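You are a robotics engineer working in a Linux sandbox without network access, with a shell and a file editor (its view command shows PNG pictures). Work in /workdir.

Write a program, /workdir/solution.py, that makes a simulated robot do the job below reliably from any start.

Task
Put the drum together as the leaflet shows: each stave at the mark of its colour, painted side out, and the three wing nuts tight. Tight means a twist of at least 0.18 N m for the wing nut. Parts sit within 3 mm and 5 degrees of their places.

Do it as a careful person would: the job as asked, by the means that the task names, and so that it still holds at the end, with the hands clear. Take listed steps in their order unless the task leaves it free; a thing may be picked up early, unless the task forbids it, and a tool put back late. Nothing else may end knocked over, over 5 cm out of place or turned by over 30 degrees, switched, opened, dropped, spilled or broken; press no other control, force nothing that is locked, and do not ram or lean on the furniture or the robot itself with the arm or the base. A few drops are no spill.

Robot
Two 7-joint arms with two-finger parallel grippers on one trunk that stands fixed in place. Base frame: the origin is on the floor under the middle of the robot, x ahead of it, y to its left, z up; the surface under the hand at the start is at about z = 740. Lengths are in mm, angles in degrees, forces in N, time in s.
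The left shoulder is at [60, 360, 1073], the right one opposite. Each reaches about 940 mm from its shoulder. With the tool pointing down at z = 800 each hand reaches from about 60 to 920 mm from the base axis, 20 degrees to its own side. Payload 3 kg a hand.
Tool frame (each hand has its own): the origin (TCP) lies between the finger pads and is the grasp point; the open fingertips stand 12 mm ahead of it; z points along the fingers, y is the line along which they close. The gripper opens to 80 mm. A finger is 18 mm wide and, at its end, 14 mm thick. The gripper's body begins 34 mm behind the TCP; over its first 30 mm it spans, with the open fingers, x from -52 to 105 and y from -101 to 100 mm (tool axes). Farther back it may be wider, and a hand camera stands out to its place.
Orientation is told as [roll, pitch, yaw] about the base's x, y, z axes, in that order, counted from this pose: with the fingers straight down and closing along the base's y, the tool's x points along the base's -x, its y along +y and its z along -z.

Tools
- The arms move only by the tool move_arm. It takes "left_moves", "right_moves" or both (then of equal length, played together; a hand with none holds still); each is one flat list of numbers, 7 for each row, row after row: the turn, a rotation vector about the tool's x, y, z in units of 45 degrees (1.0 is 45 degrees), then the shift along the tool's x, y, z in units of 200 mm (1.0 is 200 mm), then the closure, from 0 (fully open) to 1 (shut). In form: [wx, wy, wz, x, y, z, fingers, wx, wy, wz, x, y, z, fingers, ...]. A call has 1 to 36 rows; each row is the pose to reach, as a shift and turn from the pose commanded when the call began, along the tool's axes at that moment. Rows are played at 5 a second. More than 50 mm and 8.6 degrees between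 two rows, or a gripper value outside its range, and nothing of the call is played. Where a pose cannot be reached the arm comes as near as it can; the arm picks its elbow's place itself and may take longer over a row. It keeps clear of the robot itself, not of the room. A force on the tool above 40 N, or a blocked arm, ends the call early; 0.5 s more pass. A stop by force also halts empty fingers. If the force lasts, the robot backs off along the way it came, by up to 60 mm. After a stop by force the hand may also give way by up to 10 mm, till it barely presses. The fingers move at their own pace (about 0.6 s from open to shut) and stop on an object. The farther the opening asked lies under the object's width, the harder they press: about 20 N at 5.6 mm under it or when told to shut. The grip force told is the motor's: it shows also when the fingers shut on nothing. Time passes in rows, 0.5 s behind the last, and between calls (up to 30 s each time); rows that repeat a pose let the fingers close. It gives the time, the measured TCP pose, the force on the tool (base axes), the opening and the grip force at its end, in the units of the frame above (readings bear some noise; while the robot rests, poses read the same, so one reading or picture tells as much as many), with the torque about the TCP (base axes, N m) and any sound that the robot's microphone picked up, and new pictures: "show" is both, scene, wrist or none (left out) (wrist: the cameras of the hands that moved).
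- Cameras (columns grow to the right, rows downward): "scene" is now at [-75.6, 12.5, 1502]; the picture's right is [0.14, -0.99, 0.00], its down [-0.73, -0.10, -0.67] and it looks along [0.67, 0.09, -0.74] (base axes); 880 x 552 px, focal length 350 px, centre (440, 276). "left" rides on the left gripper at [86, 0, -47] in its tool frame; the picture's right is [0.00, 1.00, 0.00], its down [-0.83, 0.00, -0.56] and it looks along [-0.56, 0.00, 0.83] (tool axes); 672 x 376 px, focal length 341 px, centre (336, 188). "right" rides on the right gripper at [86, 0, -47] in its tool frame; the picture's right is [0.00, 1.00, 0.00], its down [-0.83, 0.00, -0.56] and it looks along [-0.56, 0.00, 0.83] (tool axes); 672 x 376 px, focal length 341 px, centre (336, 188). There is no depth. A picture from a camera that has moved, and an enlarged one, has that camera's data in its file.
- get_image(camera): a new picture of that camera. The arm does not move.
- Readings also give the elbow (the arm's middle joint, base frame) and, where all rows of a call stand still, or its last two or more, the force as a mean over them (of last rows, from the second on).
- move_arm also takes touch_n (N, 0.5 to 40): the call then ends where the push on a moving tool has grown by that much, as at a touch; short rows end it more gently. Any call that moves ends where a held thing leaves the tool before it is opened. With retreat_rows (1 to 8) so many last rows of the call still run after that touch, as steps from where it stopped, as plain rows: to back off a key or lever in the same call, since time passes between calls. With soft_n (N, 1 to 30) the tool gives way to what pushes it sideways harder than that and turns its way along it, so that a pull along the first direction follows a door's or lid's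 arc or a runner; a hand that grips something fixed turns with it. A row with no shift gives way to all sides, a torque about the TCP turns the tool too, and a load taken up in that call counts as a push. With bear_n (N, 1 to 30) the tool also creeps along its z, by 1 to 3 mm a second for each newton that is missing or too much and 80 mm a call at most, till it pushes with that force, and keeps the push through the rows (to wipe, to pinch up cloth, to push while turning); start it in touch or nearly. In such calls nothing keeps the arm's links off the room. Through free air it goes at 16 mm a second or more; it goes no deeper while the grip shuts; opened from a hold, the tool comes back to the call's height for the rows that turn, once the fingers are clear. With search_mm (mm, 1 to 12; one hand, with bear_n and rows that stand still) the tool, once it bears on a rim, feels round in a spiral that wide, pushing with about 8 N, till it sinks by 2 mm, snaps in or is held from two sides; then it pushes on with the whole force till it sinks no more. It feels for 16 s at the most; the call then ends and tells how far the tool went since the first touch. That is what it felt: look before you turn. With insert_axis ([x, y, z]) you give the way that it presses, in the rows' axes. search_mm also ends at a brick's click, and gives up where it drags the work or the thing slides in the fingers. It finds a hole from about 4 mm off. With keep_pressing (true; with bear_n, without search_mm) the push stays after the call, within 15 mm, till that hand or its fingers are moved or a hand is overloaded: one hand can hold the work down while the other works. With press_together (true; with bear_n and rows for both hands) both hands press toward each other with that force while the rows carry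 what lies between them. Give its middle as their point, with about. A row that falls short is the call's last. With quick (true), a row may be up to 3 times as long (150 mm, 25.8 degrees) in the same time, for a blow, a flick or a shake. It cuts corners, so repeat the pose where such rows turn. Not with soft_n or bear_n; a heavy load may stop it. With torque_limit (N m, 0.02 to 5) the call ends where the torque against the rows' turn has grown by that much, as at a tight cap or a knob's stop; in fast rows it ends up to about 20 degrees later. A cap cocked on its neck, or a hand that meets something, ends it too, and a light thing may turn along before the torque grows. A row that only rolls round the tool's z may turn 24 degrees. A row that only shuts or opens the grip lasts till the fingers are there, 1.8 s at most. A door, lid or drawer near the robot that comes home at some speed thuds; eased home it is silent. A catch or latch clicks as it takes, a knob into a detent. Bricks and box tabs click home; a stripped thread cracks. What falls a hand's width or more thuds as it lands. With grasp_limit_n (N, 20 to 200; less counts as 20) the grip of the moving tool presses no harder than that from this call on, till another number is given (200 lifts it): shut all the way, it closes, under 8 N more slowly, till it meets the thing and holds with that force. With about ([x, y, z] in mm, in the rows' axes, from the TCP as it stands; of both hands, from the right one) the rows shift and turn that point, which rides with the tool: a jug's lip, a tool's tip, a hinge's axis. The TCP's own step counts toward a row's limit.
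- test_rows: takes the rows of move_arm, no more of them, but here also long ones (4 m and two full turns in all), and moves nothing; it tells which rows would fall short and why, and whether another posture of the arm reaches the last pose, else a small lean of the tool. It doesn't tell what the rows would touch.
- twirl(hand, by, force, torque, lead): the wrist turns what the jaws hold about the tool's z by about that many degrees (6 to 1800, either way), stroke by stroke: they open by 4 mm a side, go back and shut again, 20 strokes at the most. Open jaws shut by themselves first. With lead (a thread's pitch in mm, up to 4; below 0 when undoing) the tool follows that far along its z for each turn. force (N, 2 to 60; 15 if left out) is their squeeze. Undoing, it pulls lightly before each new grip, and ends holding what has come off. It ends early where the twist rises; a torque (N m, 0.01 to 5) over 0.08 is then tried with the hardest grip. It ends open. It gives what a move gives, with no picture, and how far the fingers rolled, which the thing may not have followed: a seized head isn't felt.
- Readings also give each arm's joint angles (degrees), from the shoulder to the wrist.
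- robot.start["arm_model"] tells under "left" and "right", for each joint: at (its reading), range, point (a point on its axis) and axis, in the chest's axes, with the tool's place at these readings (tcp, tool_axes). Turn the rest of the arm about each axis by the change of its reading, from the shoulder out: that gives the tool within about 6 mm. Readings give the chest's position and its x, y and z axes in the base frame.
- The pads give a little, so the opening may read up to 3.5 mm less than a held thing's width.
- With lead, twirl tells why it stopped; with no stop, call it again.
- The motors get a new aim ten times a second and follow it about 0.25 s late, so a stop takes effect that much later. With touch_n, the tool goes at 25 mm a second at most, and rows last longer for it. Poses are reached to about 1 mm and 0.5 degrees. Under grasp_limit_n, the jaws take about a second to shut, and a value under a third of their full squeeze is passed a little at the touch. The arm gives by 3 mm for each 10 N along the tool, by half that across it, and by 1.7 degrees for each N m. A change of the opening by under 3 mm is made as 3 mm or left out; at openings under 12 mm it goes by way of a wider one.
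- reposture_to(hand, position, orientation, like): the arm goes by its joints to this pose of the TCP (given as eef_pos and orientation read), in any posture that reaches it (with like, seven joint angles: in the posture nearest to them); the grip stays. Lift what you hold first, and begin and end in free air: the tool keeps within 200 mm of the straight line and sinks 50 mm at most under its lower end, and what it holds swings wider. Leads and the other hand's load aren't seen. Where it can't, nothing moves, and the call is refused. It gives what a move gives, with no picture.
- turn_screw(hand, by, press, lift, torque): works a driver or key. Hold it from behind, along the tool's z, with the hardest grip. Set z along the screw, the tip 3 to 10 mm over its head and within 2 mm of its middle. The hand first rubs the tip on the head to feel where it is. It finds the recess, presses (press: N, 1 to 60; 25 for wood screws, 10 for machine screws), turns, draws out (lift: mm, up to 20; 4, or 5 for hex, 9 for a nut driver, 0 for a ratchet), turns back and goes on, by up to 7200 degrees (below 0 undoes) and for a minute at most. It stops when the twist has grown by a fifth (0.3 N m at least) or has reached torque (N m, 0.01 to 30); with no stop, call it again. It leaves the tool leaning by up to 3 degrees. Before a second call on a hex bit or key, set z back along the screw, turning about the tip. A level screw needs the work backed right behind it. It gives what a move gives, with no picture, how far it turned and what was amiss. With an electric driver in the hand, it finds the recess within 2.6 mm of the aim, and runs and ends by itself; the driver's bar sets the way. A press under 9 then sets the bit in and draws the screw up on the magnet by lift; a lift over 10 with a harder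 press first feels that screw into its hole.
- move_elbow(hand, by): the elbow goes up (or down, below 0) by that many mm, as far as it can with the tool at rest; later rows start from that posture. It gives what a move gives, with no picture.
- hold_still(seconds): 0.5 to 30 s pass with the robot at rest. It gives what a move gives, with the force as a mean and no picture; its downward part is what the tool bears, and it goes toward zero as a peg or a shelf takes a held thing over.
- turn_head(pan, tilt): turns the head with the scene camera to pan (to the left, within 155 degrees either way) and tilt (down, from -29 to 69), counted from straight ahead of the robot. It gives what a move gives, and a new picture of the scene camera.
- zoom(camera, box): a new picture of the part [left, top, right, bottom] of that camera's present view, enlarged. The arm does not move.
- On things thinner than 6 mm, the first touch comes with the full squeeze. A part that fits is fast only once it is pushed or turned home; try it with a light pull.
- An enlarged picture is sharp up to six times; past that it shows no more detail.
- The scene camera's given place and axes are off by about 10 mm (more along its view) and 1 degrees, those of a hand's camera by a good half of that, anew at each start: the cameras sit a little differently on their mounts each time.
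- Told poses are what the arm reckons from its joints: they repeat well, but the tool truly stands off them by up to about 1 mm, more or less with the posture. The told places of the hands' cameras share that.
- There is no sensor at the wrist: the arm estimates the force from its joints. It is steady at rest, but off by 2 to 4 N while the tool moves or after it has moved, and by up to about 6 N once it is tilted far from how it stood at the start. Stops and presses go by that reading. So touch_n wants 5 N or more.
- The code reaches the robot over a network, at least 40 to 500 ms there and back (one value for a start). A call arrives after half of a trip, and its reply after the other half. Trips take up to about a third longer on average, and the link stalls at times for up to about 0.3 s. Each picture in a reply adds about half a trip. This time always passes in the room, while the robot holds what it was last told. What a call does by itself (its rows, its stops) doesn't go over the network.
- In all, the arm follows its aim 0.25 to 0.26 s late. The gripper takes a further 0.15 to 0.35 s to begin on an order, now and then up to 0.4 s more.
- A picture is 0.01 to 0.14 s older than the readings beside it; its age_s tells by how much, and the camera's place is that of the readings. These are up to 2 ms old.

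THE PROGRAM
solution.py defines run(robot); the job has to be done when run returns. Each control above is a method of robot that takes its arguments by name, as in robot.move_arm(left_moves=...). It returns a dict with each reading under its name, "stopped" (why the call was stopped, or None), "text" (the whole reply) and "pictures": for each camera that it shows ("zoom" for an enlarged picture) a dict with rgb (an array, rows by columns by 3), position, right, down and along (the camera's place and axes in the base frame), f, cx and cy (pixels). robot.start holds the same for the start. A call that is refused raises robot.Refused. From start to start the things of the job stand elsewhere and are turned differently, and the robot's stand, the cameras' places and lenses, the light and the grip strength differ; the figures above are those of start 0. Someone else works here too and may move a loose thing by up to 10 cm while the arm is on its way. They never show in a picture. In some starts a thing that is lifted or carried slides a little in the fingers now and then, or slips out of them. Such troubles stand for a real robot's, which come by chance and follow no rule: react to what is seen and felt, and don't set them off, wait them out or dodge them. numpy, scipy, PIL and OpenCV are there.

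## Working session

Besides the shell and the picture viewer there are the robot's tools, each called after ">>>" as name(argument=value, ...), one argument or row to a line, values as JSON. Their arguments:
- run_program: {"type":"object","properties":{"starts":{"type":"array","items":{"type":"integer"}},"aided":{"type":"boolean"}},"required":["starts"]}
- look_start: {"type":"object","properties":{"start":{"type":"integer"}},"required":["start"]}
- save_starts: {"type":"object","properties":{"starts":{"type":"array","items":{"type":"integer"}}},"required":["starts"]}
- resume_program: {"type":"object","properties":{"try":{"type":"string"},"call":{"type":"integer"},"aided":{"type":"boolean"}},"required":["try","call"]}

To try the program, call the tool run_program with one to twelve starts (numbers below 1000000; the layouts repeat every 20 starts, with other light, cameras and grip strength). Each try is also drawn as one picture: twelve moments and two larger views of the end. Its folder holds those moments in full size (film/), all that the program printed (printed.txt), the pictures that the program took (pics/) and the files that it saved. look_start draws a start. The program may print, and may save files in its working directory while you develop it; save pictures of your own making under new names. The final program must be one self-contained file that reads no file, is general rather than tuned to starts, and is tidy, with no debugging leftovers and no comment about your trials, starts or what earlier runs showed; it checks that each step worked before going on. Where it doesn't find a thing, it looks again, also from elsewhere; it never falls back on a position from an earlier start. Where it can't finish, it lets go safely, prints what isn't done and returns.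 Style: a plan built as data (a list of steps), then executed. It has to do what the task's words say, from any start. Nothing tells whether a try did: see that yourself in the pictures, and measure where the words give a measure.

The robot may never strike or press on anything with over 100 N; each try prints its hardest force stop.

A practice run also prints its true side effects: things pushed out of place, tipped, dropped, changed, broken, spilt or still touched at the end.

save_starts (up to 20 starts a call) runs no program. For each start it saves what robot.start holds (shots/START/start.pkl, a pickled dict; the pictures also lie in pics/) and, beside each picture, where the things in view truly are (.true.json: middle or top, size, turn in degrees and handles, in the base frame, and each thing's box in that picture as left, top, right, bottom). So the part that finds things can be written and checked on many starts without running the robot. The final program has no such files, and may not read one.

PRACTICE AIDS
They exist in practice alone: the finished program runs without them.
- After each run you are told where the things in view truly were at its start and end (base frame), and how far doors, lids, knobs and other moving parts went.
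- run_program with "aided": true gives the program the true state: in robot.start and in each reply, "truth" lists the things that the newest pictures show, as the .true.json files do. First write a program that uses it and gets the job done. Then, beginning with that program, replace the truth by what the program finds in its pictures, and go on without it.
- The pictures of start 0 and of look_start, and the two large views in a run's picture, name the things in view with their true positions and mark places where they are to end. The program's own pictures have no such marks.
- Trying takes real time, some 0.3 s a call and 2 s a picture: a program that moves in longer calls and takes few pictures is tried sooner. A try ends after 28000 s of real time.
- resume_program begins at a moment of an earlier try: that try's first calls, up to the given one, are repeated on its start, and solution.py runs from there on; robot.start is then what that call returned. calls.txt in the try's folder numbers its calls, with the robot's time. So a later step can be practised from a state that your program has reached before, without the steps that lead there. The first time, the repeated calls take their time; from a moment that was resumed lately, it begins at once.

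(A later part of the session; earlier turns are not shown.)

```bash
cd /workdir && cat src/e_find.py
```

```text
# ---------------------------------------------------------------- finding things

TABLE = 740.0
AREA = np.array([[300, -500], [980, 620]], float)
FLAT = [4, 4, 1, 0.3, 0.3, 4]
LYING_NUT = [turn(pitch * Y) @ turn(roll * Z) for pitch, roll in ((90, 0), (116, 0), (90, 22), (90, -22))]
RESTS = {"ring": [np.eye(3)], "head": [np.eye(3)], "hoop": [np.eye(3)], "buffer": [np.eye(3), turn(90 * Y)],
         "nut": LYING_NUT + [np.eye(3), turn(180 * Y)]}


def chart(view, height, step, area=AREA):
    """The picture as seen from above at that height: its points, their colours, and which are in sight."""
    xs, ys = (np.arange(low, high, step) for low, high in np.transpose(area))
    points = grid(xs, ys, height).reshape(len(xs), len(ys), 3)
    pixels = view.project(points)
    return points, view.read(view.rgb, pixels), view.inside(pixels)


def summits(points, values, size, least):
    found = (values == ndimage.maximum_filter(values, size)) & (values > least)
    return points[found][np.argsort(-values[found])]


def find_base(view, base):
    """Finds the base by its circle of marks, in a picture whose camera may be well off. Tells how well it shows."""
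    points, image, seen = chart(view, TABLE + BASE_HEIGHT, 2.0)
    radius = np.hypot(*np.meshgrid(span(82, 2), span(82, 2)))
    marks, middle = (abs(radius - 55) < 5) | (abs(radius - 75) < 6), radius < 42
    kernel = (marks / marks.sum() - 2 * middle / middle.sum()).astype(np.float32)
    paints = paint_map(image)
    shares = np.min([cv2.filter2D(((paints == k) & seen).astype(np.float32), -1, kernel) for k in range(2)], 0)
    found = [(0, base.pose)]
    for spot in summits(points, shares, 21, 0.02)[:6]:
        if max(f[0] for f in found) > 0.45:
            break
        toward = (at(view.pose) - spot) / (view.pose[2, 3] - spot[2])
        rests = [pose(toward * rise + TABLE * Z) for rise in span(30, 6)]
        frames = (pose(spot * [1, 1, 0] + grid(span(9, 3), span(9, 3), 0))[:, None, None] @ np.array(rests)[:, None]
                  @ spin(Z, span(18, 4))).reshape(-1, 4, 4)
        found += hunt([view], base, frames, 3, span(3, 1), [4, 4, 8, 1.5, 1.5, 4], [], 3)
    best = max(found, key=lambda f: f[0])[1]
    found = []
    for turned in 0, 40, 80:
        base.pose = best @ spin(Z, turned)
        found.append((sharpen([view], base, [4, 4, 8, 1.5, 1.5, 2], []), base.pose))
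    quality, base.pose = max(found, key=lambda f: f[0])
    return quality


def find_round(views, body, floor, others, area=AREA):
    """Places where the ring, the head or the hoop may lie flat, as (support, pose), best first."""
    places = grid(*(np.arange(low, high, 4.0) for low, high in np.transpose(area)))
    for thing in others:
        if thing.kind in ("ring", "head", "hoop", "base") and thing is not body and thing.known and not thing.hand:
            places = places[np.linalg.norm(places - at(thing.pose)[:2], axis=1) > 140]
    if not len(places):
        return []
    turns = span(60, 2) if body.kind == "hoop" else [0]
    return hunt(views, body, spread_out(shift(z=floor), places, [0]), 4, turns, FLAT, others, 5)


def likeness(view, kind, height, area):
    """Where, seen from above, the picture is brassier (nut) or blacker (buffer) than its surroundings."""
    points, image, seen = chart(view, height, 1.5, np.array(area) + [[-40], [40]])
    ground, image = cv2.medianBlur(image, 51), cv2.GaussianBlur(image, (0, 0), 0.8)
    if kind == "nut":
        like = (tint(image)[..., 1] < tint(ground)[..., 1] - 0.22) & (tint(image)[..., 0] > 0)
    else:
        like = (abs(tint(image)).max(-1) < 0.25) & (image.max(-1) < 0.8 * ground.max(-1))
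    return points, cv2.GaussianBlur((like & seen).astype(np.float32), (0, 0), 5.5 if kind == "nut" else 4)


def find_small(views, body, floor, others, area=AREA, most=14):
    """Places where a buffer or a nut may lie, as (support, pose), best first."""
    rest, spots = [b for b in others if b is not body], []
    for view in views:
        points, like = likeness(view, body.kind, floor + 8, area)
        seen = summits(points, like, 17, 0.2 if body.kind == "nut" else 0.35)
        seen = seen[((seen[:, :2] > area[0]) & (seen[:, :2] < area[1])).all(1) & ~view.hidden(seen + 8 * Z, rest)]
        spots += [spot for spot in seen[:most // len(views)] if all(norm(spot - s) > 6 for s in spots)]
    rests = [resting(body.shape, axes, floor) for axes in RESTS[body.kind]]
    found = []
    for spot in spots:
        frames = spread_out(rests, spot[:2] + grid(span(8, 1.6), span(8, 1.6)), np.arange(0, 360, 9))
        found += hunt(views, body, frames, 1.6, span(4, 2), [2, 2, 1, 4, 4, 4], rest, 4)[:1]
    return sorted((f for f in found if any(has_colour(view, body, f[1]) for view in views)), key=lambda f: -f[0])


def has_colour(view, body, frame):
    """Whether the view shows brass where a nut in that pose would be, or black where a buffer would."""
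    points = apply(frame, 0.3 * body.shape.cloud.mean(0) + 0.7 * body.shape.cloud)
    colours, ground = (view.read(view.rgb, view.project(p)[None])[0] for p in (points, points.mean(0) + polar(26, span(180, 10))))
    red, blue = tint(colours).T
    match = (blue < -0.7) & (red < 0.6) if body.kind == "nut" else colours.max(1) < 0.62 * np.median(ground.max(1))
    return match.mean() > 0.3


def straight_edges(views, floor, area, leaflets, count=36):
    """Straight edges in space on which the views agree and that are not print, as pairs of ends, the surest first."""
    heights = grid(*[floor + np.arange(1, 240, 4.0)] * 2)
    along, found = np.linspace(0.05, 0.95, 10)[:, None], []
    for view in views:
        view.field(1)
        lines = cv2.HoughLinesP(np.uint8(view.fields[0].any(2)), 1, np.pi / 180, 20, minLineLength=28, maxLineGap=5)
        for line in np.reshape([] if lines is None else lines, (-1, 2, 2)) + 0.5:
            ends = np.stack([view.on_level(line[k], heights[:, k:k + 1]) for k in (0, 1)], 1)
            length = np.linalg.norm(ends[:, 1] - ends[:, 0], axis=1)
            keep = (length > 22) & (length < 140) & ((ends[..., :2] > area[0]) & (ends[..., :2] < area[1])).all((1, 2))
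            if keep.any():
                points = ends[keep, :1] * (1 - along) + ends[keep, 1:] * along
                agree = [v.agreement(points, 2) for v in views]
                merit = np.min([np.sum(agree, 0) - a for a in agree], 0) * np.sqrt(length[keep])
                best = ends[keep][merit.argmax()]
                if not view.hidden(best + 20 * unit(best - at(view.pose)), leaflets).all():
                    found.append((merit.max(), best))
    kept = []
    for _, ends in sorted(found, key=lambda f: -f[0]):
        if len(kept) < count and all(np.linalg.norm(np.cross(ends - k[0], unit(k[1] - k[0])), axis=1).max() > 4 for k in kept):
            kept.append(ends)
    return kept


def find_stave(views, stave, floor, others, area):
    """Poses in which a stave may stand, lean or lie, as (support, pose), best first."""
    frames = []
    for first, last in straight_edges(views, floor, area, [b for b in others if b.kind == "leaflet"]):
        slides = span(max(STAVE_LENGTH - norm(last - first), 0) / 2, 6) + STAVE_LENGTH / 2
        corners = pose([[x, y, z] for x, y in ((-20.9, 5.5), (20.9, 5.5), (-23.4, -1.4), (23.4, -1.4)) for z in slides])
        for way in last - first, first - last:
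            frames.append(pose((first + last) / 2, turn(swing(Z, way))) @ spin(Z, span(180, 10)[1:])[:, None] @ corners)
    frames = np.concatenate([np.reshape(f, (-1, 4, 4)) for f in frames] + [stave.pose[None]])
    frames = frames[(frames[:, 2] @ np.c_[stave.shape.cloud[::9], np.ones(len(stave.shape.cloud[::9]))].T).min(1) > floor - 7]
    values = sum(scores(view, stave, frames, 2.5, most=90) for view in views) if len(frames) else np.zeros(1)
    flips = [shift(z=-60) @ spin(X, a) @ spin(Z, b) @ shift(z=60) for a in (0, 180) for b in (0, 180)]
    found, stave = [], Body("stave", STAVE, stave.pose)
    for frame in peaks(frames, values, 6, 20, [[0, 0, -60]]):
        for flip in flips:
            stave.pose = frame @ flip
            quality = sharpen(views, stave, [4, 4, 4, 6, 6, 6], others, (6, 3, 1.5, 0.8))
            found.append((quality * paint_agreement(views, stave, others), stave.pose))
    return sorted(found, key=lambda f: -f[0])


def stave_faces(stave):
    """Points on the stave's outer side, top end, inner side and tenon."""
    depths = np.arange(-100, 0, 8)
    outer = (polar(69.6, span(12, 6) + 90) - 63.5 * Y + depths[:, None, None] * Z).reshape(-1, 3)
    faces = outer, grid(span(15, 3), span(3, 3), 0.5), grid(span(14, 7), -6, depths), grid(span(8, 4), [-3.8, 3.4], [-128, -124])
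    return [apply(stave.pose, points) for points in faces]


def paints_seen(views, stave, others):
    """For each of those faces, the paints that the views show on it."""
    return [[paint for view in views if (paint := paint_of(view.colour(points, others + [stave])))] for points in stave_faces(stave)]


def paint_agreement(views, stave, others):
    """1 where the faces that should be painted are and the others are not, down to a half."""
    agree = [(paint == "wood") == (k > 1) for k, paints in enumerate(paints_seen(views, stave, others)) for paint in paints]
    return 0.5 + 0.5 * np.mean(agree or [0])


def stave_paint(views, stave, others):
    outer, top = paints_seen(views, stave, others)[:2]
    paints = [paint for paint in outer + outer + top if paint != "wood"]
    return max(paints, key=paints.count, default=None)


FINDERS = {"ring": find_round, "hoop": find_round, "head": find_round, "stave": find_stave, "buffer": find_small, "nut": find_small}
```

```bash
cd /workdir && cat src/f_bench.py
```

```text
# ---------------------------------------------------------------- what is on the table

SHOWS = {"base": 0.3, "stave": 0.35, "ring": 0.45, "head": 0.4, "hoop": 0.45, "buffer": 0.55, "nut": 0.34}
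MEMBRANE = 162.7


class Bench:
    """Knows where things are, and keeps that up to date."""

    def __init__(self, rig):
        self.rig, self.floor = rig, TABLE
        self.base = Body("base", BASE, shift(z=TABLE))
        self.parts = [Body(kind, shape, shift(z=TABLE)) for kind, shape, count in (
            ("ring", RING, 1), ("hoop", HOOP, 1), ("head", HEAD, 1), ("buffer", BUFFER, 3), ("nut", NUT, 3))
            for _ in range(count)]
        for part in self.parts:
            part.known = False
        self.furniture, self.marks, self.rack, self.bare, self.ghosts = [], [], None, None, []
        self.crowd = (None, None, None)

    @property
    def bodies(self):
        return [self.base] + self.furniture + [p for p in self.parts if p.known]

    def obstacles(self, leave_out=None):
        """The surface points of all that lies or stands about, and a search tree over them."""
        bodies = [b for b in self.bodies if b is not leave_out and not b.hand]
        key = [b.pose.tobytes() for b in bodies]
        if key != self.crowd[0]:
            cloud = np.concatenate([apply(b.pose, b.shape.cloud) for b in bodies])
            cloud = cloud[np.unique(np.round(cloud / 3), axis=0, return_index=True)[1]]
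            self.crowd = (key, cloud, cKDTree(cloud))
        return self.crowd[1:]

    def overview(self):
        corners = grid(AREA[:, 0], AREA[:, 1] * [0.9, 0.9], [TABLE])
        return self.rig.look_over(np.concatenate([corners, corners[2:] + 120 * Z]))

    def calibrate(self, hand, views):
        """Works out how the hand's camera sits, from its views of the base and of its own fingers."""
        mount, seen = self.rig.mounts[hand], []
        for view in views:
            probe = Body("base", BASE, self.base.pose)
            if find_base(view, probe) > SHOWS["base"]:
                thirds = round(heading((inv(self.base.pose) @ probe.pose)[:, 0]) / 120)
                seen.append((view, inv(view.pose) @ probe.pose @ spin(Z, -120 * thirds)))
        if len(seen) < 3:
            raise Trouble(f"the {hand} camera does not see the base")
        points = np.concatenate([polar(70, [0, 90, 180, 270], BASE_HEIGHT), polar(ROD_RADIUS, [0, 120, 240], 100)])
        start = seen[0][0].told @ seen[0][1]

        def unpack(x):
            return pose(x[:3], turn(x[3:6])), pose(at(start) + x[6:9], turn((heading(start[:, 0]) + x[9]) * Z))

        def misses(x):
            sits, base = unpack(x)
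            gaps = [apply(view.told @ sits @ local, points) - apply(base, points) for view, local in seen]
            return np.r_[np.ravel(gaps), x[:3] / 12, x[3:6], (base[2, 3] - self.floor) * 0.5]

        mount.pose, self.base.pose = unpack(least_squares(misses, np.zeros(10), loss="soft_l1").x)
        pivot = inv(views[0].told) @ views[0].tools[hand]
        fit(views, [], {mount: (pivot, [1.5, 1.5, 1.5, 0.02, 0.02, 0.1])}, reaches=(2, 1, 0.5))
        sharpen([view for view, _ in seen], self.base, [2, 2, 2, 0.02, 0.02, 1], [])
        self.floor = self.base.pose[2, 3]

    def take_stock(self, wide, view, seen_base):
        """With the base measured by the hands, sets the scene camera right and finds all else."""
        mount, turns = view.mount, round(heading((inv(self.base.pose) @ seen_base)[:, 0]) / 120)
        mount.pose = inv(view.told) @ self.base.pose @ spin(Z, 120 * turns) @ inv(seen_base) @ view.pose
        fit([view], [self.base], {mount: (mount.pose, [10, 10, 20, 1, 1, 1])})
        self.marks = [paint_of(view.colour(apply(self.base.pose, polar(75, 20 + 40 * k + span(12, 2), BASE_HEIGHT)), [self.base]))
                      for k in range(9)]
        self.find_rack(view)
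        self.find_leaflets(wide)
        self.find_missing([view])
        flat = [p for p in self.parts if p.known and p.kind != "stave"]
        free = {p: (pose(middle_of(p)), [3, 3, 0.1, 0.1, 0.1, 3]) for p in flat}
        fit([view], [self.base] + flat, {**free, mount: (mount.pose, [3, 3, 3, 0.3, 0.3, 0.3])}, self.bodies)
        self.map_table(view)

    def find_rack(self, view):
        probe = Body("rack", FULL_RACK, np.eye(4))
        places = grid(*(np.arange(low, high, 7.0) for low, high in np.transpose(AREA)))
        for yaws in 90 + span(30, 6), 270 + span(150, 6):
            found = hunt([view], probe, spread_out(shift(z=self.floor), places, yaws), 7, span(4, 1), FLAT, [self.base])
            if found and found[0][0] > 0.55:
                break
        if not found or found[0][0] < 0.4:
            raise Trouble("the rack of staves is not in sight")
        self.rack = Body("rack", RACK, found[0][1])
        self.furniture.append(self.rack)
        staves = [Body("stave", STAVE, slot) for slot in self.rack_slots()]
        self.parts += staves
        for stave in staves:
            stave.colour = stave_paint([view], stave, self.bodies)

    def find_leaflets(self, view):
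        probe = Body("leaflet", LEAFLET, np.eye(4))
        frames = spread_out(shift(z=self.floor), grid(np.arange(600, 1100, 9.0), np.arange(-500, 900, 9.0)), span(24, 3))
        for quality, frame in hunt([view], probe, frames, 9, span(3, 1), [10, 10, 1, 0.3, 0.3, 5], self.bodies, 10):
            if quality > 0.42 and all(norm(at(frame) - at(b.pose)) > 380 for b in self.furniture if b.kind == "leaflet"):
                self.furniture.append(Body("leaflet", LEAFLET, frame))

    def missing(self, kind=None):
        return [p for p in self.parts if not p.known and kind in (None, p.kind)]

    def credible(self, part, quality, frame):
        """Whether a sighting counts. It has to be clearer where a hand has looked in vain."""
        doubt = 0.1 * sum(norm(middle_of(part, frame) - ghost) < 15 for ghost in self.ghosts)
        return quality - doubt > SHOWS[part.kind] and not self.taken(part, frame)

    def find_missing(self, views, area=AREA):
        """Looks for the parts whose place is not known, among the edges that nothing known accounts for."""
        for kind, finder in FINDERS.items():
            for floor, region in self.levels(kind, area):
                count = len(self.missing(kind))
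                if not count:
                    break
                for view in views:
                    view.discount(self.bodies if kind == "stave" else [], self.bodies)
                for quality, frame in finder(views, self.missing(kind)[0], floor, self.bodies, region):
                    if self.missing(kind) and self.credible(self.missing(kind)[0], quality, frame):
                        self.identify(views, kind, frame)
        for view in views:
            view.discount([], [])

    def levels(self, kind, area):
        """The heights on which such a part may lie, each with its area."""
        yield self.floor, area
        if kind in ("buffer", "nut") and any(p.placed for p in self.parts):
            yield self.floor + MEMBRANE, at(self.base.pose)[:2] + [[-75], [75]]
            yield self.floor + RACK_HEIGHT, at(self.rack.pose)[:2] + [[-120], [120]]

    def identify(self, views, kind, frame):
        """Settles which of the missing parts it is that has been found."""
        paint = stave_paint(views, Body(kind, STAVE, frame), self.bodies) if kind == "stave" else None
        part = max(self.missing(kind), key=lambda p: p.colour == paint)
        part.pose, part.known = frame, True

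    def review(self, views, parts):
        """Checks that these parts are where they were last, as far as the views show those places. The first is the sharpest."""
        for part in parts:
            if sum(len(view.showing(part, self.bodies)) for view in views) > 60:
                quality, frame = self.spot(views[:1], part)
                if quality < SHOWS[part.kind] + 0.1:
                    quality, frame = max((quality, frame), self.spot(views, part), key=lambda f: f[0])
                part.known = self.credible(part, quality + 0.08 * part.placed, frame)
                stays = (part.placed and part.kind == "buffer") or displacement(part, frame) < 3.5
                if part.placed and part.kind == "nut":
                    part.pose = pose(at(part.pose), level(frame)[:3, :3])
                    part.known = part.known or any(has_colour(view, part, part.pose) for view in views)
                elif part.known and not stays:
                    part.pose = frame

    def map_table(self, view):
        """Notes how far each spot of the table is from its edge and from things that are not the job's."""
        points, image, seen = chart(view, self.floor, 5.0)
        tints = tint(cv2.GaussianBlur(image, (0, 0), 0.8))
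        wood = abs(tints - np.median(tints[paint_map(image) == 3], 0)).max(-1) < 0.17
        covered = view.hidden(points.reshape(-1, 3), self.bodies).reshape(wood.shape)
        free = ndimage.binary_closing(seen & (wood | ndimage.binary_dilation(covered, iterations=2)))
        self.bare = points.reshape(-1, 3), 5 * ndimage.distance_transform_edt(free).ravel()

    def free_spots(self, room, part, count=6):
        """Spots of the bare table with that much room around, the handiest first."""
        points, margin = self.bare
        apart = cKDTree(self.obstacles(part)[0][:, :2]).query(points[:, :2])[0]
        merit = np.minimum(apart, room + 70) + np.minimum(margin, room + 40) - 0.12 * np.linalg.norm(points[:, :2] - [520, 0], axis=1)
        merit[(margin < room) | (apart < room)] = -np.inf
        spots = []
        while len(spots) < count and np.isfinite(merit.max()):
            spots.append(points[merit.argmax()])
            merit[np.linalg.norm(points - spots[-1], axis=1) < 70] = -np.inf
        return spots

    def drum_outline(self):
        return apply(self.base.pose, np.concatenate([polar(115, span(180, 30), z) for z in (0, ROD_HEIGHT + 10)]))

    def follow_base(self, before):
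        for part in self.parts:
            if part.placed:
                part.pose = self.base.pose @ inv(before) @ part.pose

    def track_base(self, scene, close=None):
        """Finds the base again in a picture of the scene camera, and more exactly in one from a hand."""
        before, spread = self.base.pose, [2, 2, 0.05, 0.01, 0.01, 1]
        self.base.pose = level(raised(before, self.floor - before[2, 3]))
        if sharpen([scene], self.base, spread, self.bodies, (1.5, 0.8)) < 0.45:
            self.base.pose = before
            for reach, step in (12, 2), (130, 4):
                offsets = grid(span(reach, step), span(reach, step), 0, 0, 0, span(4 + reach / 5, step))
                found = self.hunt_drum(scene, at(before), offsets, step, 4)
                if found and found[0][0] > SHOWS["base"]:
                    self.base.pose = found[0][1]
                    break
            else:
                raise Trouble("the base is not where it was")
        self.follow_base(before)
        if close:
            before = self.base.pose
            sharpen([close], self.base, [0.7, 0.7, 0.3, 0.05, 0.05, 0.2], self.bodies, (1.5, 1, 0.6))
            self.follow_base(before)
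            scene.mount = Mount(scene.mount.pose)
            pivot = inv(scene.told) @ pose(middle_of(self.base))
            fit([scene], [self.base], {scene.mount: (pivot, [1, 1, 0.5, 0.05, 0.05, 0.2])}, self.bodies, (1.5, 0.8))

    def rack_slots(self):
        return self.rack.pose @ pose(np.column_stack([RACK_PLACES, np.full(9, RACK_HEIGHT + STAVE_LENGTH)]))

    def in_rack(self, part):
        return part.kind == "stave" and part.pose[2, 2] > 0.99 and \
            np.linalg.norm(at(self.rack_slots()) - at(part.pose), axis=1).min() < 9

    def on_base(self, part):
        return np.linalg.norm((apply(part.pose, part.shape.cloud) - at(self.base.pose))[:, :2], axis=1).min() < 75

    def track_rack(self, view):
        """Follows the rack, with the staves in it, where it has been moved."""
        before = self.rack.pose
        staves = [b for b in self.bodies if self.in_rack(b)]
        others = [b for b in self.bodies if b is not self.rack and b not in staves]
        probe = Body("rack", sum((STAVE.moved(inv(before) @ s.pose) for s in staves), RACK), before)
        frames = varied(before, before, grid(span(120, 4), span(120, 4), 0, 0, 0, span(32, 4)))
        for quality, frame in hunt([view], probe, frames, 4, span(3, 1), FLAT, others, 4, True)[:1]:
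            if quality > support([view], probe, others) + 0.1:
                for body in staves + [self.rack]:
                    body.pose = frame @ inv(before) @ body.pose

    def hunt_drum(self, scene, pivot, offsets, step, count):
        """Looks for the base with all that is on it, shifted by the offsets and turned about the pivot."""
        back = inv(self.base.pose)
        shapes = [p.shape.unseen() if p.kind == "nut" else p.shape for p in self.parts if p.placed]
        frames = [back @ p.pose for p in self.parts if p.placed]
        drum = Body("drum", sum(map(Shape.moved, shapes, frames), BASE), self.base.pose)
        return hunt([scene], drum, varied(drum.pose, pose(pivot), offsets), step, span(2, 0.7),
                    [2, 2, 0.05, 0.01, 0.01, 1], [b for b in self.bodies if b.hand], count, True)

    def track_drag(self, nut, turned):
        """Follows the drum after a hand has turned that nut by so much. Returns how far the drum has turned along."""
        before, axes = self.base.pose, nut.pose[:3, :3]
        offsets = grid(span(3, 1.5), span(3, 1.5), 0, 0, 0, np.arange(-turned - 4, 4, 0.8))
        found = self.hunt_drum(self.rig.look_at(self.drum_outline()), at(nut.pose), offsets, 1.5, 2)
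        if not found or found[0][0] < SHOWS["base"]:
            raise Trouble("the drum is not where it was")
        self.base.pose = found[0][1]
        self.follow_base(before)
        nut.pose = pose(at(nut.pose), axes)
        return -heading((inv(before) @ self.base.pose)[:, 0])

    def track_held(self, views, part):
        """Measures how the part sits in the fingers, also where it has slid."""
        pivot, before, others = np.eye(4), part.pose, self.bodies
        for view in views:
            view.discount([b for b in others if b is self.base or b.placed], others)
        fit(views, [part], {part: (pivot, [0.7, 0.5, 0.3, 1.5, 1.5, 1.5])}, others, (2, 1, 0.6))
        found = [(support(views, part, others) + 0.09, part.pose)]
        offsets = grid(span(8, 1), 0, np.arange(-2, 15), 0, span(14, 0.7), 0)
        frames, part.pose = varied(before, pivot, offsets), before
        values = sum(scores(view, part, frames, 0.8, view.showing(part, others)) for view in views)
        for part.pose in peaks(frames, values, 3, 3, part.shape.cloud[[0, -1]]):
            fit(views, [part], {part: (pivot, [1.5, 0.5, 1.5, 1.5, 1.5, 1.5])}, others, (2, 1, 0.6))
            found.append((support(views, part, others), part.pose))
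        quality, part.pose = max(found, key=lambda f: f[0])
        return quality

    def spot(self, views, part, reach=7.2):
        """Finds a part again that lies or stands about where it did. Returns how well it shows, and its pose."""
        turns = [0] if part.kind in ROUND else span(48 if part.kind == "nut" else 6, 3)
        tilt = 2 if part.kind in ("stave", "nut") else 0.5
        offsets = grid(span(reach, 1.2), span(reach, 1.2), 0, 0, 0, turns)
        frames = varied(part.pose, pose(middle_of(part)), offsets)
        spread = [2, 2, 0.4, tilt, tilt, min(max(turns), 3)]
        found = hunt(views, part, frames, 1.2, np.unique(np.clip(turns, -2, 2)), spread, self.bodies, 3, part.kind != "nut")
        quality, frame = (found + [(0, part.pose)])[0]
        if part.kind == "stave":
            outer, top = paints_seen(views, Body("stave", STAVE, frame), [b for b in self.bodies if b is not part])[:2]
            if outer + top and part.colour not in outer + top:
                return 0, part.pose
        return quality, frame

    def relocate(self, view, part):
        """Finds a loose part in a hand's picture, where it was or nearby."""
        middle = middle_of(part)
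        found = [self.spot([view], part)]
        if part.kind in RESTS and found[0][0] < 0.68:
            nearby = FINDERS[part.kind]([view], part, self.level_under(part), self.bodies, middle[:2] + [[-130], [130]])
            found += [f for f in nearby if f[0] > found[0][0] + 0.08 and not self.taken(part, f[1])]
        quality, frame = max(found, key=lambda f: f[0])
        if quality < SHOWS[part.kind]:
            part.known = False
            self.ghosts.append(middle)
            raise Trouble(f"the {part.name} is not where it was")
        part.pose = level(frame) if angle(frame[:3, 2], Z) < 3 and part.kind != "stave" else frame

    def level_under(self, part):
        lowest = apply(part.pose, part.shape.cloud)[:, 2].min()
        return self.floor if lowest < self.floor + 3 else lowest

    def taken(self, part, frame):
        """Whether another part of that kind is known to be there."""
        return any(norm(middle_of(part, frame) - middle_of(p)) < 11 for p in self.bodies if p is not part and p.kind == part.kind)

    def seated(self, views, part):
        """Whether the part shows in its seat."""
        quality, frame = self.spot(views, part, 4.8)
        off = inv(part.pose) @ frame
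        good = quality > 0.8 * SHOWS[part.kind] and norm(at(off)) < 3.5 and angle(off[:3, 2], Z) < 6
        if good and part.kind == "nut":
            part.pose = pose(at(part.pose), level(frame)[:3, :3])
        return good
```

```bash
cd /workdir && cat src/g_moves.py
```

```text
# ---------------------------------------------------------------- grasps and routes

WING_HEIGHT, WING_SPAN, WINGS_OPEN = 19.0, 39.3, 54.0


class Grasp:
    """The tool's pose in a part's frame, the opening to come with, and the width that the fingers then meet.

    In a flush one the fingertips go down till they touch what the part lies on. A rough one
    does not square the part, and serves only to fetch it to a better place.
    """

    def __init__(self, tool, opening, width, cost=0.0, flush=False, rough=False):
        self.tool, self.opening, self.width, self.cost = tool, opening, width, cost + rough
        self.flush, self.rough = flush, rough


def upright_grasps(point, yaws, leans, opening, width):
    """Grasps along the part's z with the TCP at the point, leaning about the line of closing."""
    return [Grasp(pose(point, downward(yaw) @ turn(lean * Y)), opening, width, abs(lean) / 90) for yaw in yaws for lean in leans]


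def wall_grasps(radius, height, opening, width, bearings):
    return [g for b in bearings for g in upright_grasps(polar(radius, b, height), (b - 90, b + 90), [0], opening, width)]


def closing(ways, leans, tilts=(0,)):
    """Tool axes that come from above and close along those directions, with leans about that line and tilts of it."""
    square = [turn(swing(way * [1, 1, 0], way)) @ downward(heading(way) + side) for way in np.reshape(ways, (-1, 3)) for side in (-90, 90)]
    return [axes @ turn(lean * Y) @ turn(tilt * X) for axes in square for lean in leans for tilt in tilts]


def low_grasps(part, point, attitudes, floor, opening, width, cost=0.0, flush=False, rough=False, least=1.5):
    """Grasps with the fingers as far past the point as the floor lets them go, but the TCP short of it by least."""
    out = []
    for axes in (axes for axes in attitudes if axes[2, 2] < -0.45):
        tool = pose(apply(part.pose, point), axes) @ shift(x=3.3 * np.sign(round(axes[2, 0], 3)))
        lowest = tool[2, 3] + 12 * axes[2, 2] - 9 * abs(axes[2, 0]) - (opening / 2 + 14) * abs(axes[2, 1])
        depth = max((floor + (1 if flush else 2) - lowest) / -axes[2, 2], least)
        if depth < 9.5:
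            out.append(Grasp(inv(part.pose) @ backed(tool, depth), opening, width, cost + angle(axes[:, 2], -Z) / 150,
                             flush and depth > least, rough))
    return out


TOP_GRASPS = upright_grasps([0, 0, -4], (0, 180), (0, -12, 12, -26, 26, -40, 40), 26, 10.5)


def stave_grasps(stave, floor):
    """By the faces at its top end; else across its width, squarely or askew; else by the faces elsewhere."""
    across, face = stave.pose[:3, 0], stave.pose[:3, 1]
    across, leans, out = across * [1, 1, abs(across[2]) > 0.14], (0, -20, 20, -38, 38), []
    for down in 90, 70, 110, 48, 26:
        point, cost = [0, 2.5, -down], abs(down - 80) / 100
        out += low_grasps(stave, point, closing(across, leans), floor - 1, 62, 46, cost, True)
        out += low_grasps(stave, point, closing(across, leans), floor, 56, 46, cost + 1, least=8)
        out += low_grasps(stave, point, closing(turn(np.outer([-32, -17, 17, 32], Z)) @ across, leans[:3]), floor - 1, 80, 53, cost, True, True)
        for x in -17, 17:
            out += low_grasps(stave, [x, 0, -down], closing(face, leans), floor, 26, 10.5, cost, rough=True)
    for y, down in itertools.product((1.4, -3, 6), (6, 114)):
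        out += low_grasps(stave, [0, y, -down], closing(across, leans), floor, 58, 46, rough=True)
    out += low_grasps(stave, [0, 0, -128], closing(face, leans), floor, 24, 7, rough=True, least=4)
    return TOP_GRASPS + [g for g in out if hand_gaps(g.tool, g.opening, STAVE.cloud, 0)[0][4:].min() > 4]


def nut_grasps(nut, floor):
    """By the tips of its wings; roughly also by its barrel, or aslant."""
    leans = (0, -9, 9, -24, 24, -35, 35, -45, 45)
    if abs(nut.pose[2, 2]) > 0.7:
        wings = heading(nut.pose[:, 1])
        return low_grasps(nut, 17.5 * Z, closing(polar(1, wings), leans), floor, WINGS_OPEN, WING_SPAN) \
            + low_grasps(nut, 17.5 * Z, closing(polar(1, wings), leans, (-12, 12)), floor, WINGS_OPEN, WING_SPAN, rough=True) \
            + low_grasps(nut, 8 * Z, closing(polar(1, wings + np.array([60, 90, 120])), leans), floor, 44, 18, rough=True)
    wings, roll = heading(nut.pose[:, 2]) + 90, abs(nut.pose[2, 1])
    out = low_grasps(nut, 17.5 * Z, closing(polar(1, wings), leans[:3] if roll > 0.12 else leans), floor, WINGS_OPEN, WING_SPAN - 3 * roll, 0, True)
    out += low_grasps(nut, 10 * Z, closing(polar(1, wings + 90), leans), floor, 42, 20, 0.3, True, True)
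    for side in -1, 1:
        aslant = nut.pose[:3, :3] @ [0, 0.77 * side, -0.63] * [1, 1, 0]
        out += low_grasps(nut, [0, -3.4 * side, 13], closing(aslant, leans), floor, 50, 35, 0, True, True)
    return out


def buffer_grasps(buffer, floor):
    """Across its axis; roughly also with the hand tilted, or by its ends."""
    leans, point = (0, -12, 12, -26, 26, -45, 45), 6 * Z + 3 * buffer.pose[2, :3]
    if abs(buffer.pose[2, 2]) > 0.7:
        return low_grasps(buffer, 6 * Z, closing(polar(1, np.arange(0, 180, 30)), leans), floor, 34, 19) \
            + low_grasps(buffer, point, closing(polar(1, np.arange(0, 180, 10)), span(36, 9), (0, -9, 9)), floor, 28, 19, 0, True, True)
    ends = heading(buffer.pose[:, 2])
    return low_grasps(buffer, 6 * Z, closing(polar(1, ends + 90), leans), floor, 36, 19) \
        + low_grasps(buffer, point, closing(polar(1, ends + span(40, 20)), leans, (0, -12, 12)), floor, 36, 14, rough=True)


WALL_GRASPS = {
    "ring": wall_grasps(67.3, 21, 40, 21, span(180, 15)[1:]),
    "head": wall_grasps(73.4, 24, 20, 6.5, span(180, 15)[1:]),
    "hoop": wall_grasps(82.4, 19, 18, 5, [b + 120 * k for b in (30, 45, 60, 75, 90) for k in range(3)]),
}


class Planner:
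    """Chooses hands, grasps and ways that keep clear of all that is known."""

    def __init__(self, rig, bench):
        self.rig, self.bench = rig, bench

    def strain(self, hand, tool, opening, part=None, hover=40):
        """How awkward it is to come to that pose and to leave it; infinite where it cannot be done."""
        arm, floor = self.rig.arms[hand], self.bench.floor
        twist, stretch = abs(arm.wrist(tool)), max(arm.stretch(tool), arm.stretch(raised(tool, min(hover, 40))))
        if twist > 152 or max(stretch, arm.stretch(raised(tool, hover))) > 706 or tool[2, 2] > -0.45:
            return np.inf
        cloud, tree = self.bench.obstacles(part)
        gaps, low = hand_gaps(tool, opening, cloud, floor)
        fingers, body = gaps[:4].min(), min(gaps[4:].min(), low[4:].min())
        if fingers < 0.7 or body < 4 or low[:4].min() < -0.1 or hand_gaps(backed(tool, 38), opening, cloud, floor)[0].min() < 2:
            return np.inf
        joints = arm.posture(tool)
        room = -1 if joints is None else arm.gap(joints, tree, floor)
        if room < 8:
            return np.inf
        return (np.exp(-fingers / 5) + 2 * np.exp(-body / 10) + 2 * np.exp(-room / 20) + (twist / 150) ** 4
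                + (max(stretch - 640, 0) / 66) ** 2 + angle(tool[:3, 2], -Z) / 120)

    def grasps(self, part):
        if part.kind in WALL_GRASPS:
            return WALL_GRASPS[part.kind]
        return {"stave": stave_grasps, "nut": nut_grasps, "buffer": buffer_grasps}[part.kind](part, self.bench.level_under(part))

    def picks(self, part):
        """The ways to take the part, as (cost, hand, grasp), the easiest first. Awkward grasps count only where the others are hard."""
        picks, grasps = [], self.grasps(part)
        for awkward in False, True:
            if not any(cost < 2 for cost, _, _ in picks):
                picks += [(grasp.cost + self.strain(hand, part.pose @ grasp.tool, grasp.opening, part), hand, grasp)
                          for grasp in grasps if (grasp.cost >= 1) == awkward for hand in HANDS]
        return sorted((p for p in picks if p[0] < np.inf), key=lambda p: p[0])

    def room_along(self, hand, path, opening):
        """The least room that the hand, the arm and what is held have along the path."""
        arm, held, floor = self.rig.arms[hand], self.rig.held[hand], self.bench.floor
        (cloud, tree), joints, least = self.bench.obstacles(), self.rig.joints(hand), np.inf
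        load = apply(held.pose, held.shape.cloud[::3]) if held else None
        for tool in path:
            joints = arm.solve(tool, joints, 20)
            if joints is None:
                return -np.inf
            least = min(least, np.min(hand_gaps(tool, opening, cloud, floor)), arm.gap(joints, tree, floor) + 8)
            if held:
                points = apply(tool, load)
                least = min(least, tree.query(points, distance_upper_bound=60)[0].min(), points[:, 2].min() - floor)
        return least

    def travel(self, hand, goal, opening=None):
        """Goes up as far as is needed, across, and down to the pose."""
        rig, arm, start = self.rig, self.rig.arms[hand], self.rig.tool(hand)
        width = max(rig.opening(hand), opening or 0)
        ways = []
        for height in max(start[2, 3], goal[2, 3]) + np.arange(0, 360, 20):
            if ways and height > 1200:
                break
            first, last = (self.drawn_in(arm, raised(frame, height - frame[2, 3])) for frame in (start, goal))
            for stops in [first, last], [first, self.midway(arm, first, last), last]:
                across = [first] + [f for a, b in zip(stops, stops[1:]) for f in arm.between(a, b, 20, 8)]
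                ways.append((self.room_along(hand, across, width), stops))
                if ways[-1][0] > -np.inf:
                    break
            if ways[-1][0] > 20:
                break
        room, stops = max(ways, key=lambda w: w[0])
        if room < 6:
            raise Trouble(f"there is no way for the {hand} arm")
        rig.move(hand, *stops, goal, opening=opening, step=30 if rig.held[hand] else 40)

    @staticmethod
    def drawn_in(arm, tool):
        """The pose, moved toward the shoulder if the arm would be stretched."""
        excess = max(arm.stretch(tool) - 700, 0)
        return pose(1.2 * excess * unit((arm.points[0] - at(tool)) * [1, 1, 0])) @ tool

    @staticmethod
    def midway(arm, first, last):
        """A pose half way at a comfortable distance from the shoulder, with the tool upright."""
        middle = level(arm.between(first, last, norm(at(last) - at(first)) / 2 + 1, 400)[0] @ spin(X, 180)) @ spin(X, 180)
        way = (at(middle) - arm.points[0]) * [1, 1, 0]
        return pose(unit(way) * (np.clip(norm(way), 480, 620) - norm(way))) @ middle

    def parking(self, hand):
        return pose([380, 600 * self.rig.arms[hand].side, 1100], downward(0))

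    def parked(self, hand):
        return norm(at(self.parking(hand)) - at(self.rig.tool(hand))) < 20

    def park(self, hand):
        if not self.parked(hand):
            self.travel(hand, self.parking(hand))
        if self.rig.swivel(hand) > 40:
            self.rig.unwind(hand)

    def call_up(self, hand):
        """Makes room for that hand, and sets its posture right if need be."""
        self.park(other(hand))
        if self.rig.swivel(hand) > 70:
            self.park(hand)


class Move:
    """One carry: a hand takes the part with a grasp and brings it to the goal, a pose of the part.

    It ends in the seat or on the table. With a second grasp, the other hand takes the part over on the way.
    """

    def __init__(self, cost, part, hand, grasp, goal, seats, second=None):
        self.cost, self.part, self.hand, self.grasp = cost, part, hand, grasp
        self.goal, self.seats, self.second = goal, seats, second


def cheapest(moves):
    return min((m for m in moves if m and m.cost < np.inf), key=lambda m: m.cost, default=None)


class Router:
    """Finds how a part gets to its seat: straight, from hand to hand, or by way of the table."""

    def __init__(self, planner):
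        self.planner, self.rig, self.bench = planner, planner.rig, planner.bench

    def first_move(self, step):
        """The next move for the step. What lies on the base is cleared first, and a stray stave is used first."""
        loose = [p for p in self.bench.parts if p.known and not p.placed]
        wanted = [p for p in loose if p.name == step.name]
        strays = sorted((p for p in wanted if not self.bench.in_rack(p)), key=self.bench.on_base, reverse=True)
        for part in loose:
            if part not in strays[:1] and self.bench.on_base(part):
                for move in self.stagings(part, self.planner.picks(part)):
                    return move
        for parts, stops in itertools.product((strays, [p for p in wanted if p not in strays]), range(3)):
            move = cheapest([self.route(step, part, stops) for part in parts])
            if move:
                return move
        raise Trouble(f"the {step.name} cannot be taken where it is" if wanted else f"the {step.name} is not to be found")

    def route(self, step, part, stops):
        picks = self.planner.picks(part)
        if not stops:
            return self.straight(step, part, picks) or self.passed_on(step, part, picks)
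        before = part.pose
        for move in itertools.islice(self.stagings(part, picks), 16):
            part.pose = self.settled(part, move.goal)
            onward = self.route(step, part, stops - 1)
            part.pose = before
            if onward and (onward.cost < 4 or stops > 1):
                return move
        return None

    def seating(self, step, part, hand, grasp, known):
        """The (cost, goal) of the easiest way to set the part in with that grasp."""
        best = (np.inf, None)
        for turned in step.turns:
            goal = self.bench.base.pose @ step.seat @ spin(Z, turned)
            if step.kind == "buffer" and grasp.tool[2, 2] > 0:
                goal = goal @ shift(z=12) @ spin(X, 180)
            tool = raised(goal @ grasp.tool, step.short + 1.5)
            if angle(tool[:3, 2], -Z) > step.lean or grasp.rough:
                continue
            key = hand, (np.round(tool[:3], 2) + 0.0).tobytes()
            if key not in known:
                known[key] = self.planner.strain(hand, tool, grasp.width + 8, part, step.above)
                if step.kind == "nut":
                    known[key] += abs(self.rig.arms[hand].wrist(tool) - 115) / 20
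            best = min(best, (known[key], goal), key=lambda b: b[0])
        return best

    def straight(self, step, part, picks):
        best, known = None, {}
        for cost, hand, grasp in picks:
            if best and cost > best.cost - 0.2:
                break
            more, goal = self.seating(step, part, hand, grasp, known)
            best = cheapest([best, Move(cost + more, part, hand, grasp, goal, True)])
        return best

    def passed_on(self, step, part, picks):
        """For a stave that is taken across its width, well below its top: the other hand takes it over by the top."""
        best, known = None, {}
        for cost, hand, grasp in picks:
            if best and cost > best.cost - 1:
                break
            if step.kind == "stave" and grasp.width > 40 and grasp.tool[2, 3] < -60 and not grasp.rough:
                meeting, giver = self.meeting(hand, grasp.tool), apply(grasp.tool, HAND.cloud)
                cost += self.planner.strain(hand, meeting @ grasp.tool, grasp.opening, part, 0)
                for second in TOP_GRASPS:
                    room = hand_gaps(second.tool, second.opening, giver, 0)[0].min()
                    if cost < np.inf and room > 25 and second.cost < 0.3:
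                        more, goal = self.seating(step, part, other(hand), second, known)
                        more += self.planner.strain(other(hand), meeting @ second.tool, second.opening, part, 0) + 15 / room
                        best = cheapest([best, Move(cost + second.cost + more - 1.2, part, hand, grasp, goal, True, second)])
        return best

    def meeting(self, giver, tool):
        """The stave's pose for the handing over, in which the two hands lean alike, each to its own side."""
        side = self.rig.arms[giver].side
        down, apart = unit(tool[:3, 2] - Z), unit(tool[:3, 2] + Z)
        axes = Rotation.align_vectors([-Z, -side * Y], [down, apart])[0].as_matrix()
        return pose([470, -30 * side, self.bench.floor + 340], axes)

    def attitudes(self, part, grasp):
        """How the part may be turned when it is put down, as (cost, axes), the best first.

        A stave is laid flat, or so nearly that it sinks the rest of the way. A small part is set upright if it can be.
        """
        axes, line = part.pose[:3, :3], (part.pose @ grasp.tool)[:3, 1]
        if part.kind == "stave":
            axes = turn(swing(line, line * [1, 1, 0])) @ axes
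            axes, way = turn(swing(axes[:, 2], axes[:, 2] * [1, 1, 0])) @ axes, unit(line * [1, 1, 0])
            return [(abs(slope) / 25, turn(way * (slope + over)) @ axes) for slope in (0, -20, 20, -38, 38) for over in (0, 180)]
        ends = [axes[:, 2], -axes[:, 2]] if part.kind == "buffer" else [axes[:, 2]]
        if part.kind in WALL_GRASPS or max(end[2] for end in ends) > 0.7:
            return [(0, turn(swing(axes[:, 2] * np.sign(axes[2, 2]), Z)) @ axes)]
        if grasp.rough:
            return [(0, axes)]
        out = [(4, turn(swing(axes[:, 2], polar(1, heading(axes[:, 2]), 0.14 * (part.kind == "nut")))) @ axes)]
        for end, tilt in itertools.product(ends, (0, 12, 26)):
            way = line * np.sign(np.cross(end, Z) @ line)
            out.append((tilt / 30, turn(way * (angle(end, Z) - tilt)) @ axes))
        return sorted(out, key=lambda o: o[0])

    def settled(self, part, goal):
        """How the part comes to rest when it is let go in that pose."""
        axes = goal[:3, :3]
        if self.bench.in_rack(Body(part.kind, part.shape, goal)):
            return goal
        upright = abs(axes[2, 2]) > 0.7 and part.kind != "stave"
        axes = turn(swing(axes[:, 2], Z * np.sign(axes[2, 2]) if upright else axes[:, 2] * [1, 1, 0])) @ axes
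        if part.kind == "stave":
            axes = turn(swing(axes[:, 1], Z if axes[2, 1] > -0.1 else -Z)) @ axes
        return pose(middle_of(part, goal) * [1, 1, 0]) @ resting(part.shape, axes, self.bench.floor)

    def racking(self, part, hand, grasp):
        """The easiest move that stands a stave in a free slot of the rack, or None."""
        goals = [slot @ spin(Z, turned) for slot in self.bench.rack_slots() for turned in (0, 180)
                 if part.kind == "stave" and not self.bench.taken(part, slot)]
        return cheapest(Move(self.planner.strain(hand, raised(goal @ grasp.tool, 1), grasp.opening, part, 140),
                             part, hand, grasp, goal, False) for goal in goals)

    def stagings(self, part, picks):
        """Moves to free spots of the table, the easiest for each spot first."""
        room = {"stave": 72, "ring": 85, "head": 92, "hoop": 112}.get(part.kind, 40)
        for spot in self.bench.free_spots(room, part):
            moves = []
            for cost, hand, grasp in picks[:14]:
                for more, axes in self.attitudes(part, grasp):
                    if not any(m.cost < cost + more - 1.5 for m in moves):
                        for goal in spread_out(resting(part.shape, axes, self.bench.floor), spot[None], span(180, 45)[1:]):
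                            strain = self.planner.strain(hand, raised(goal @ grasp.tool, 1), grasp.opening, part)
                            moves += [Move(cost + more + strain, part, hand, grasp, goal, False)] if strain < np.inf else []
            kept = []
            for move in sorted(moves, key=lambda m: m.cost):
                if len(kept) < 4 and all(norm(turn_of(inv(k.goal) @ move.goal)) > 40 for k in kept):
                    kept.append(move)
                    yield move
```

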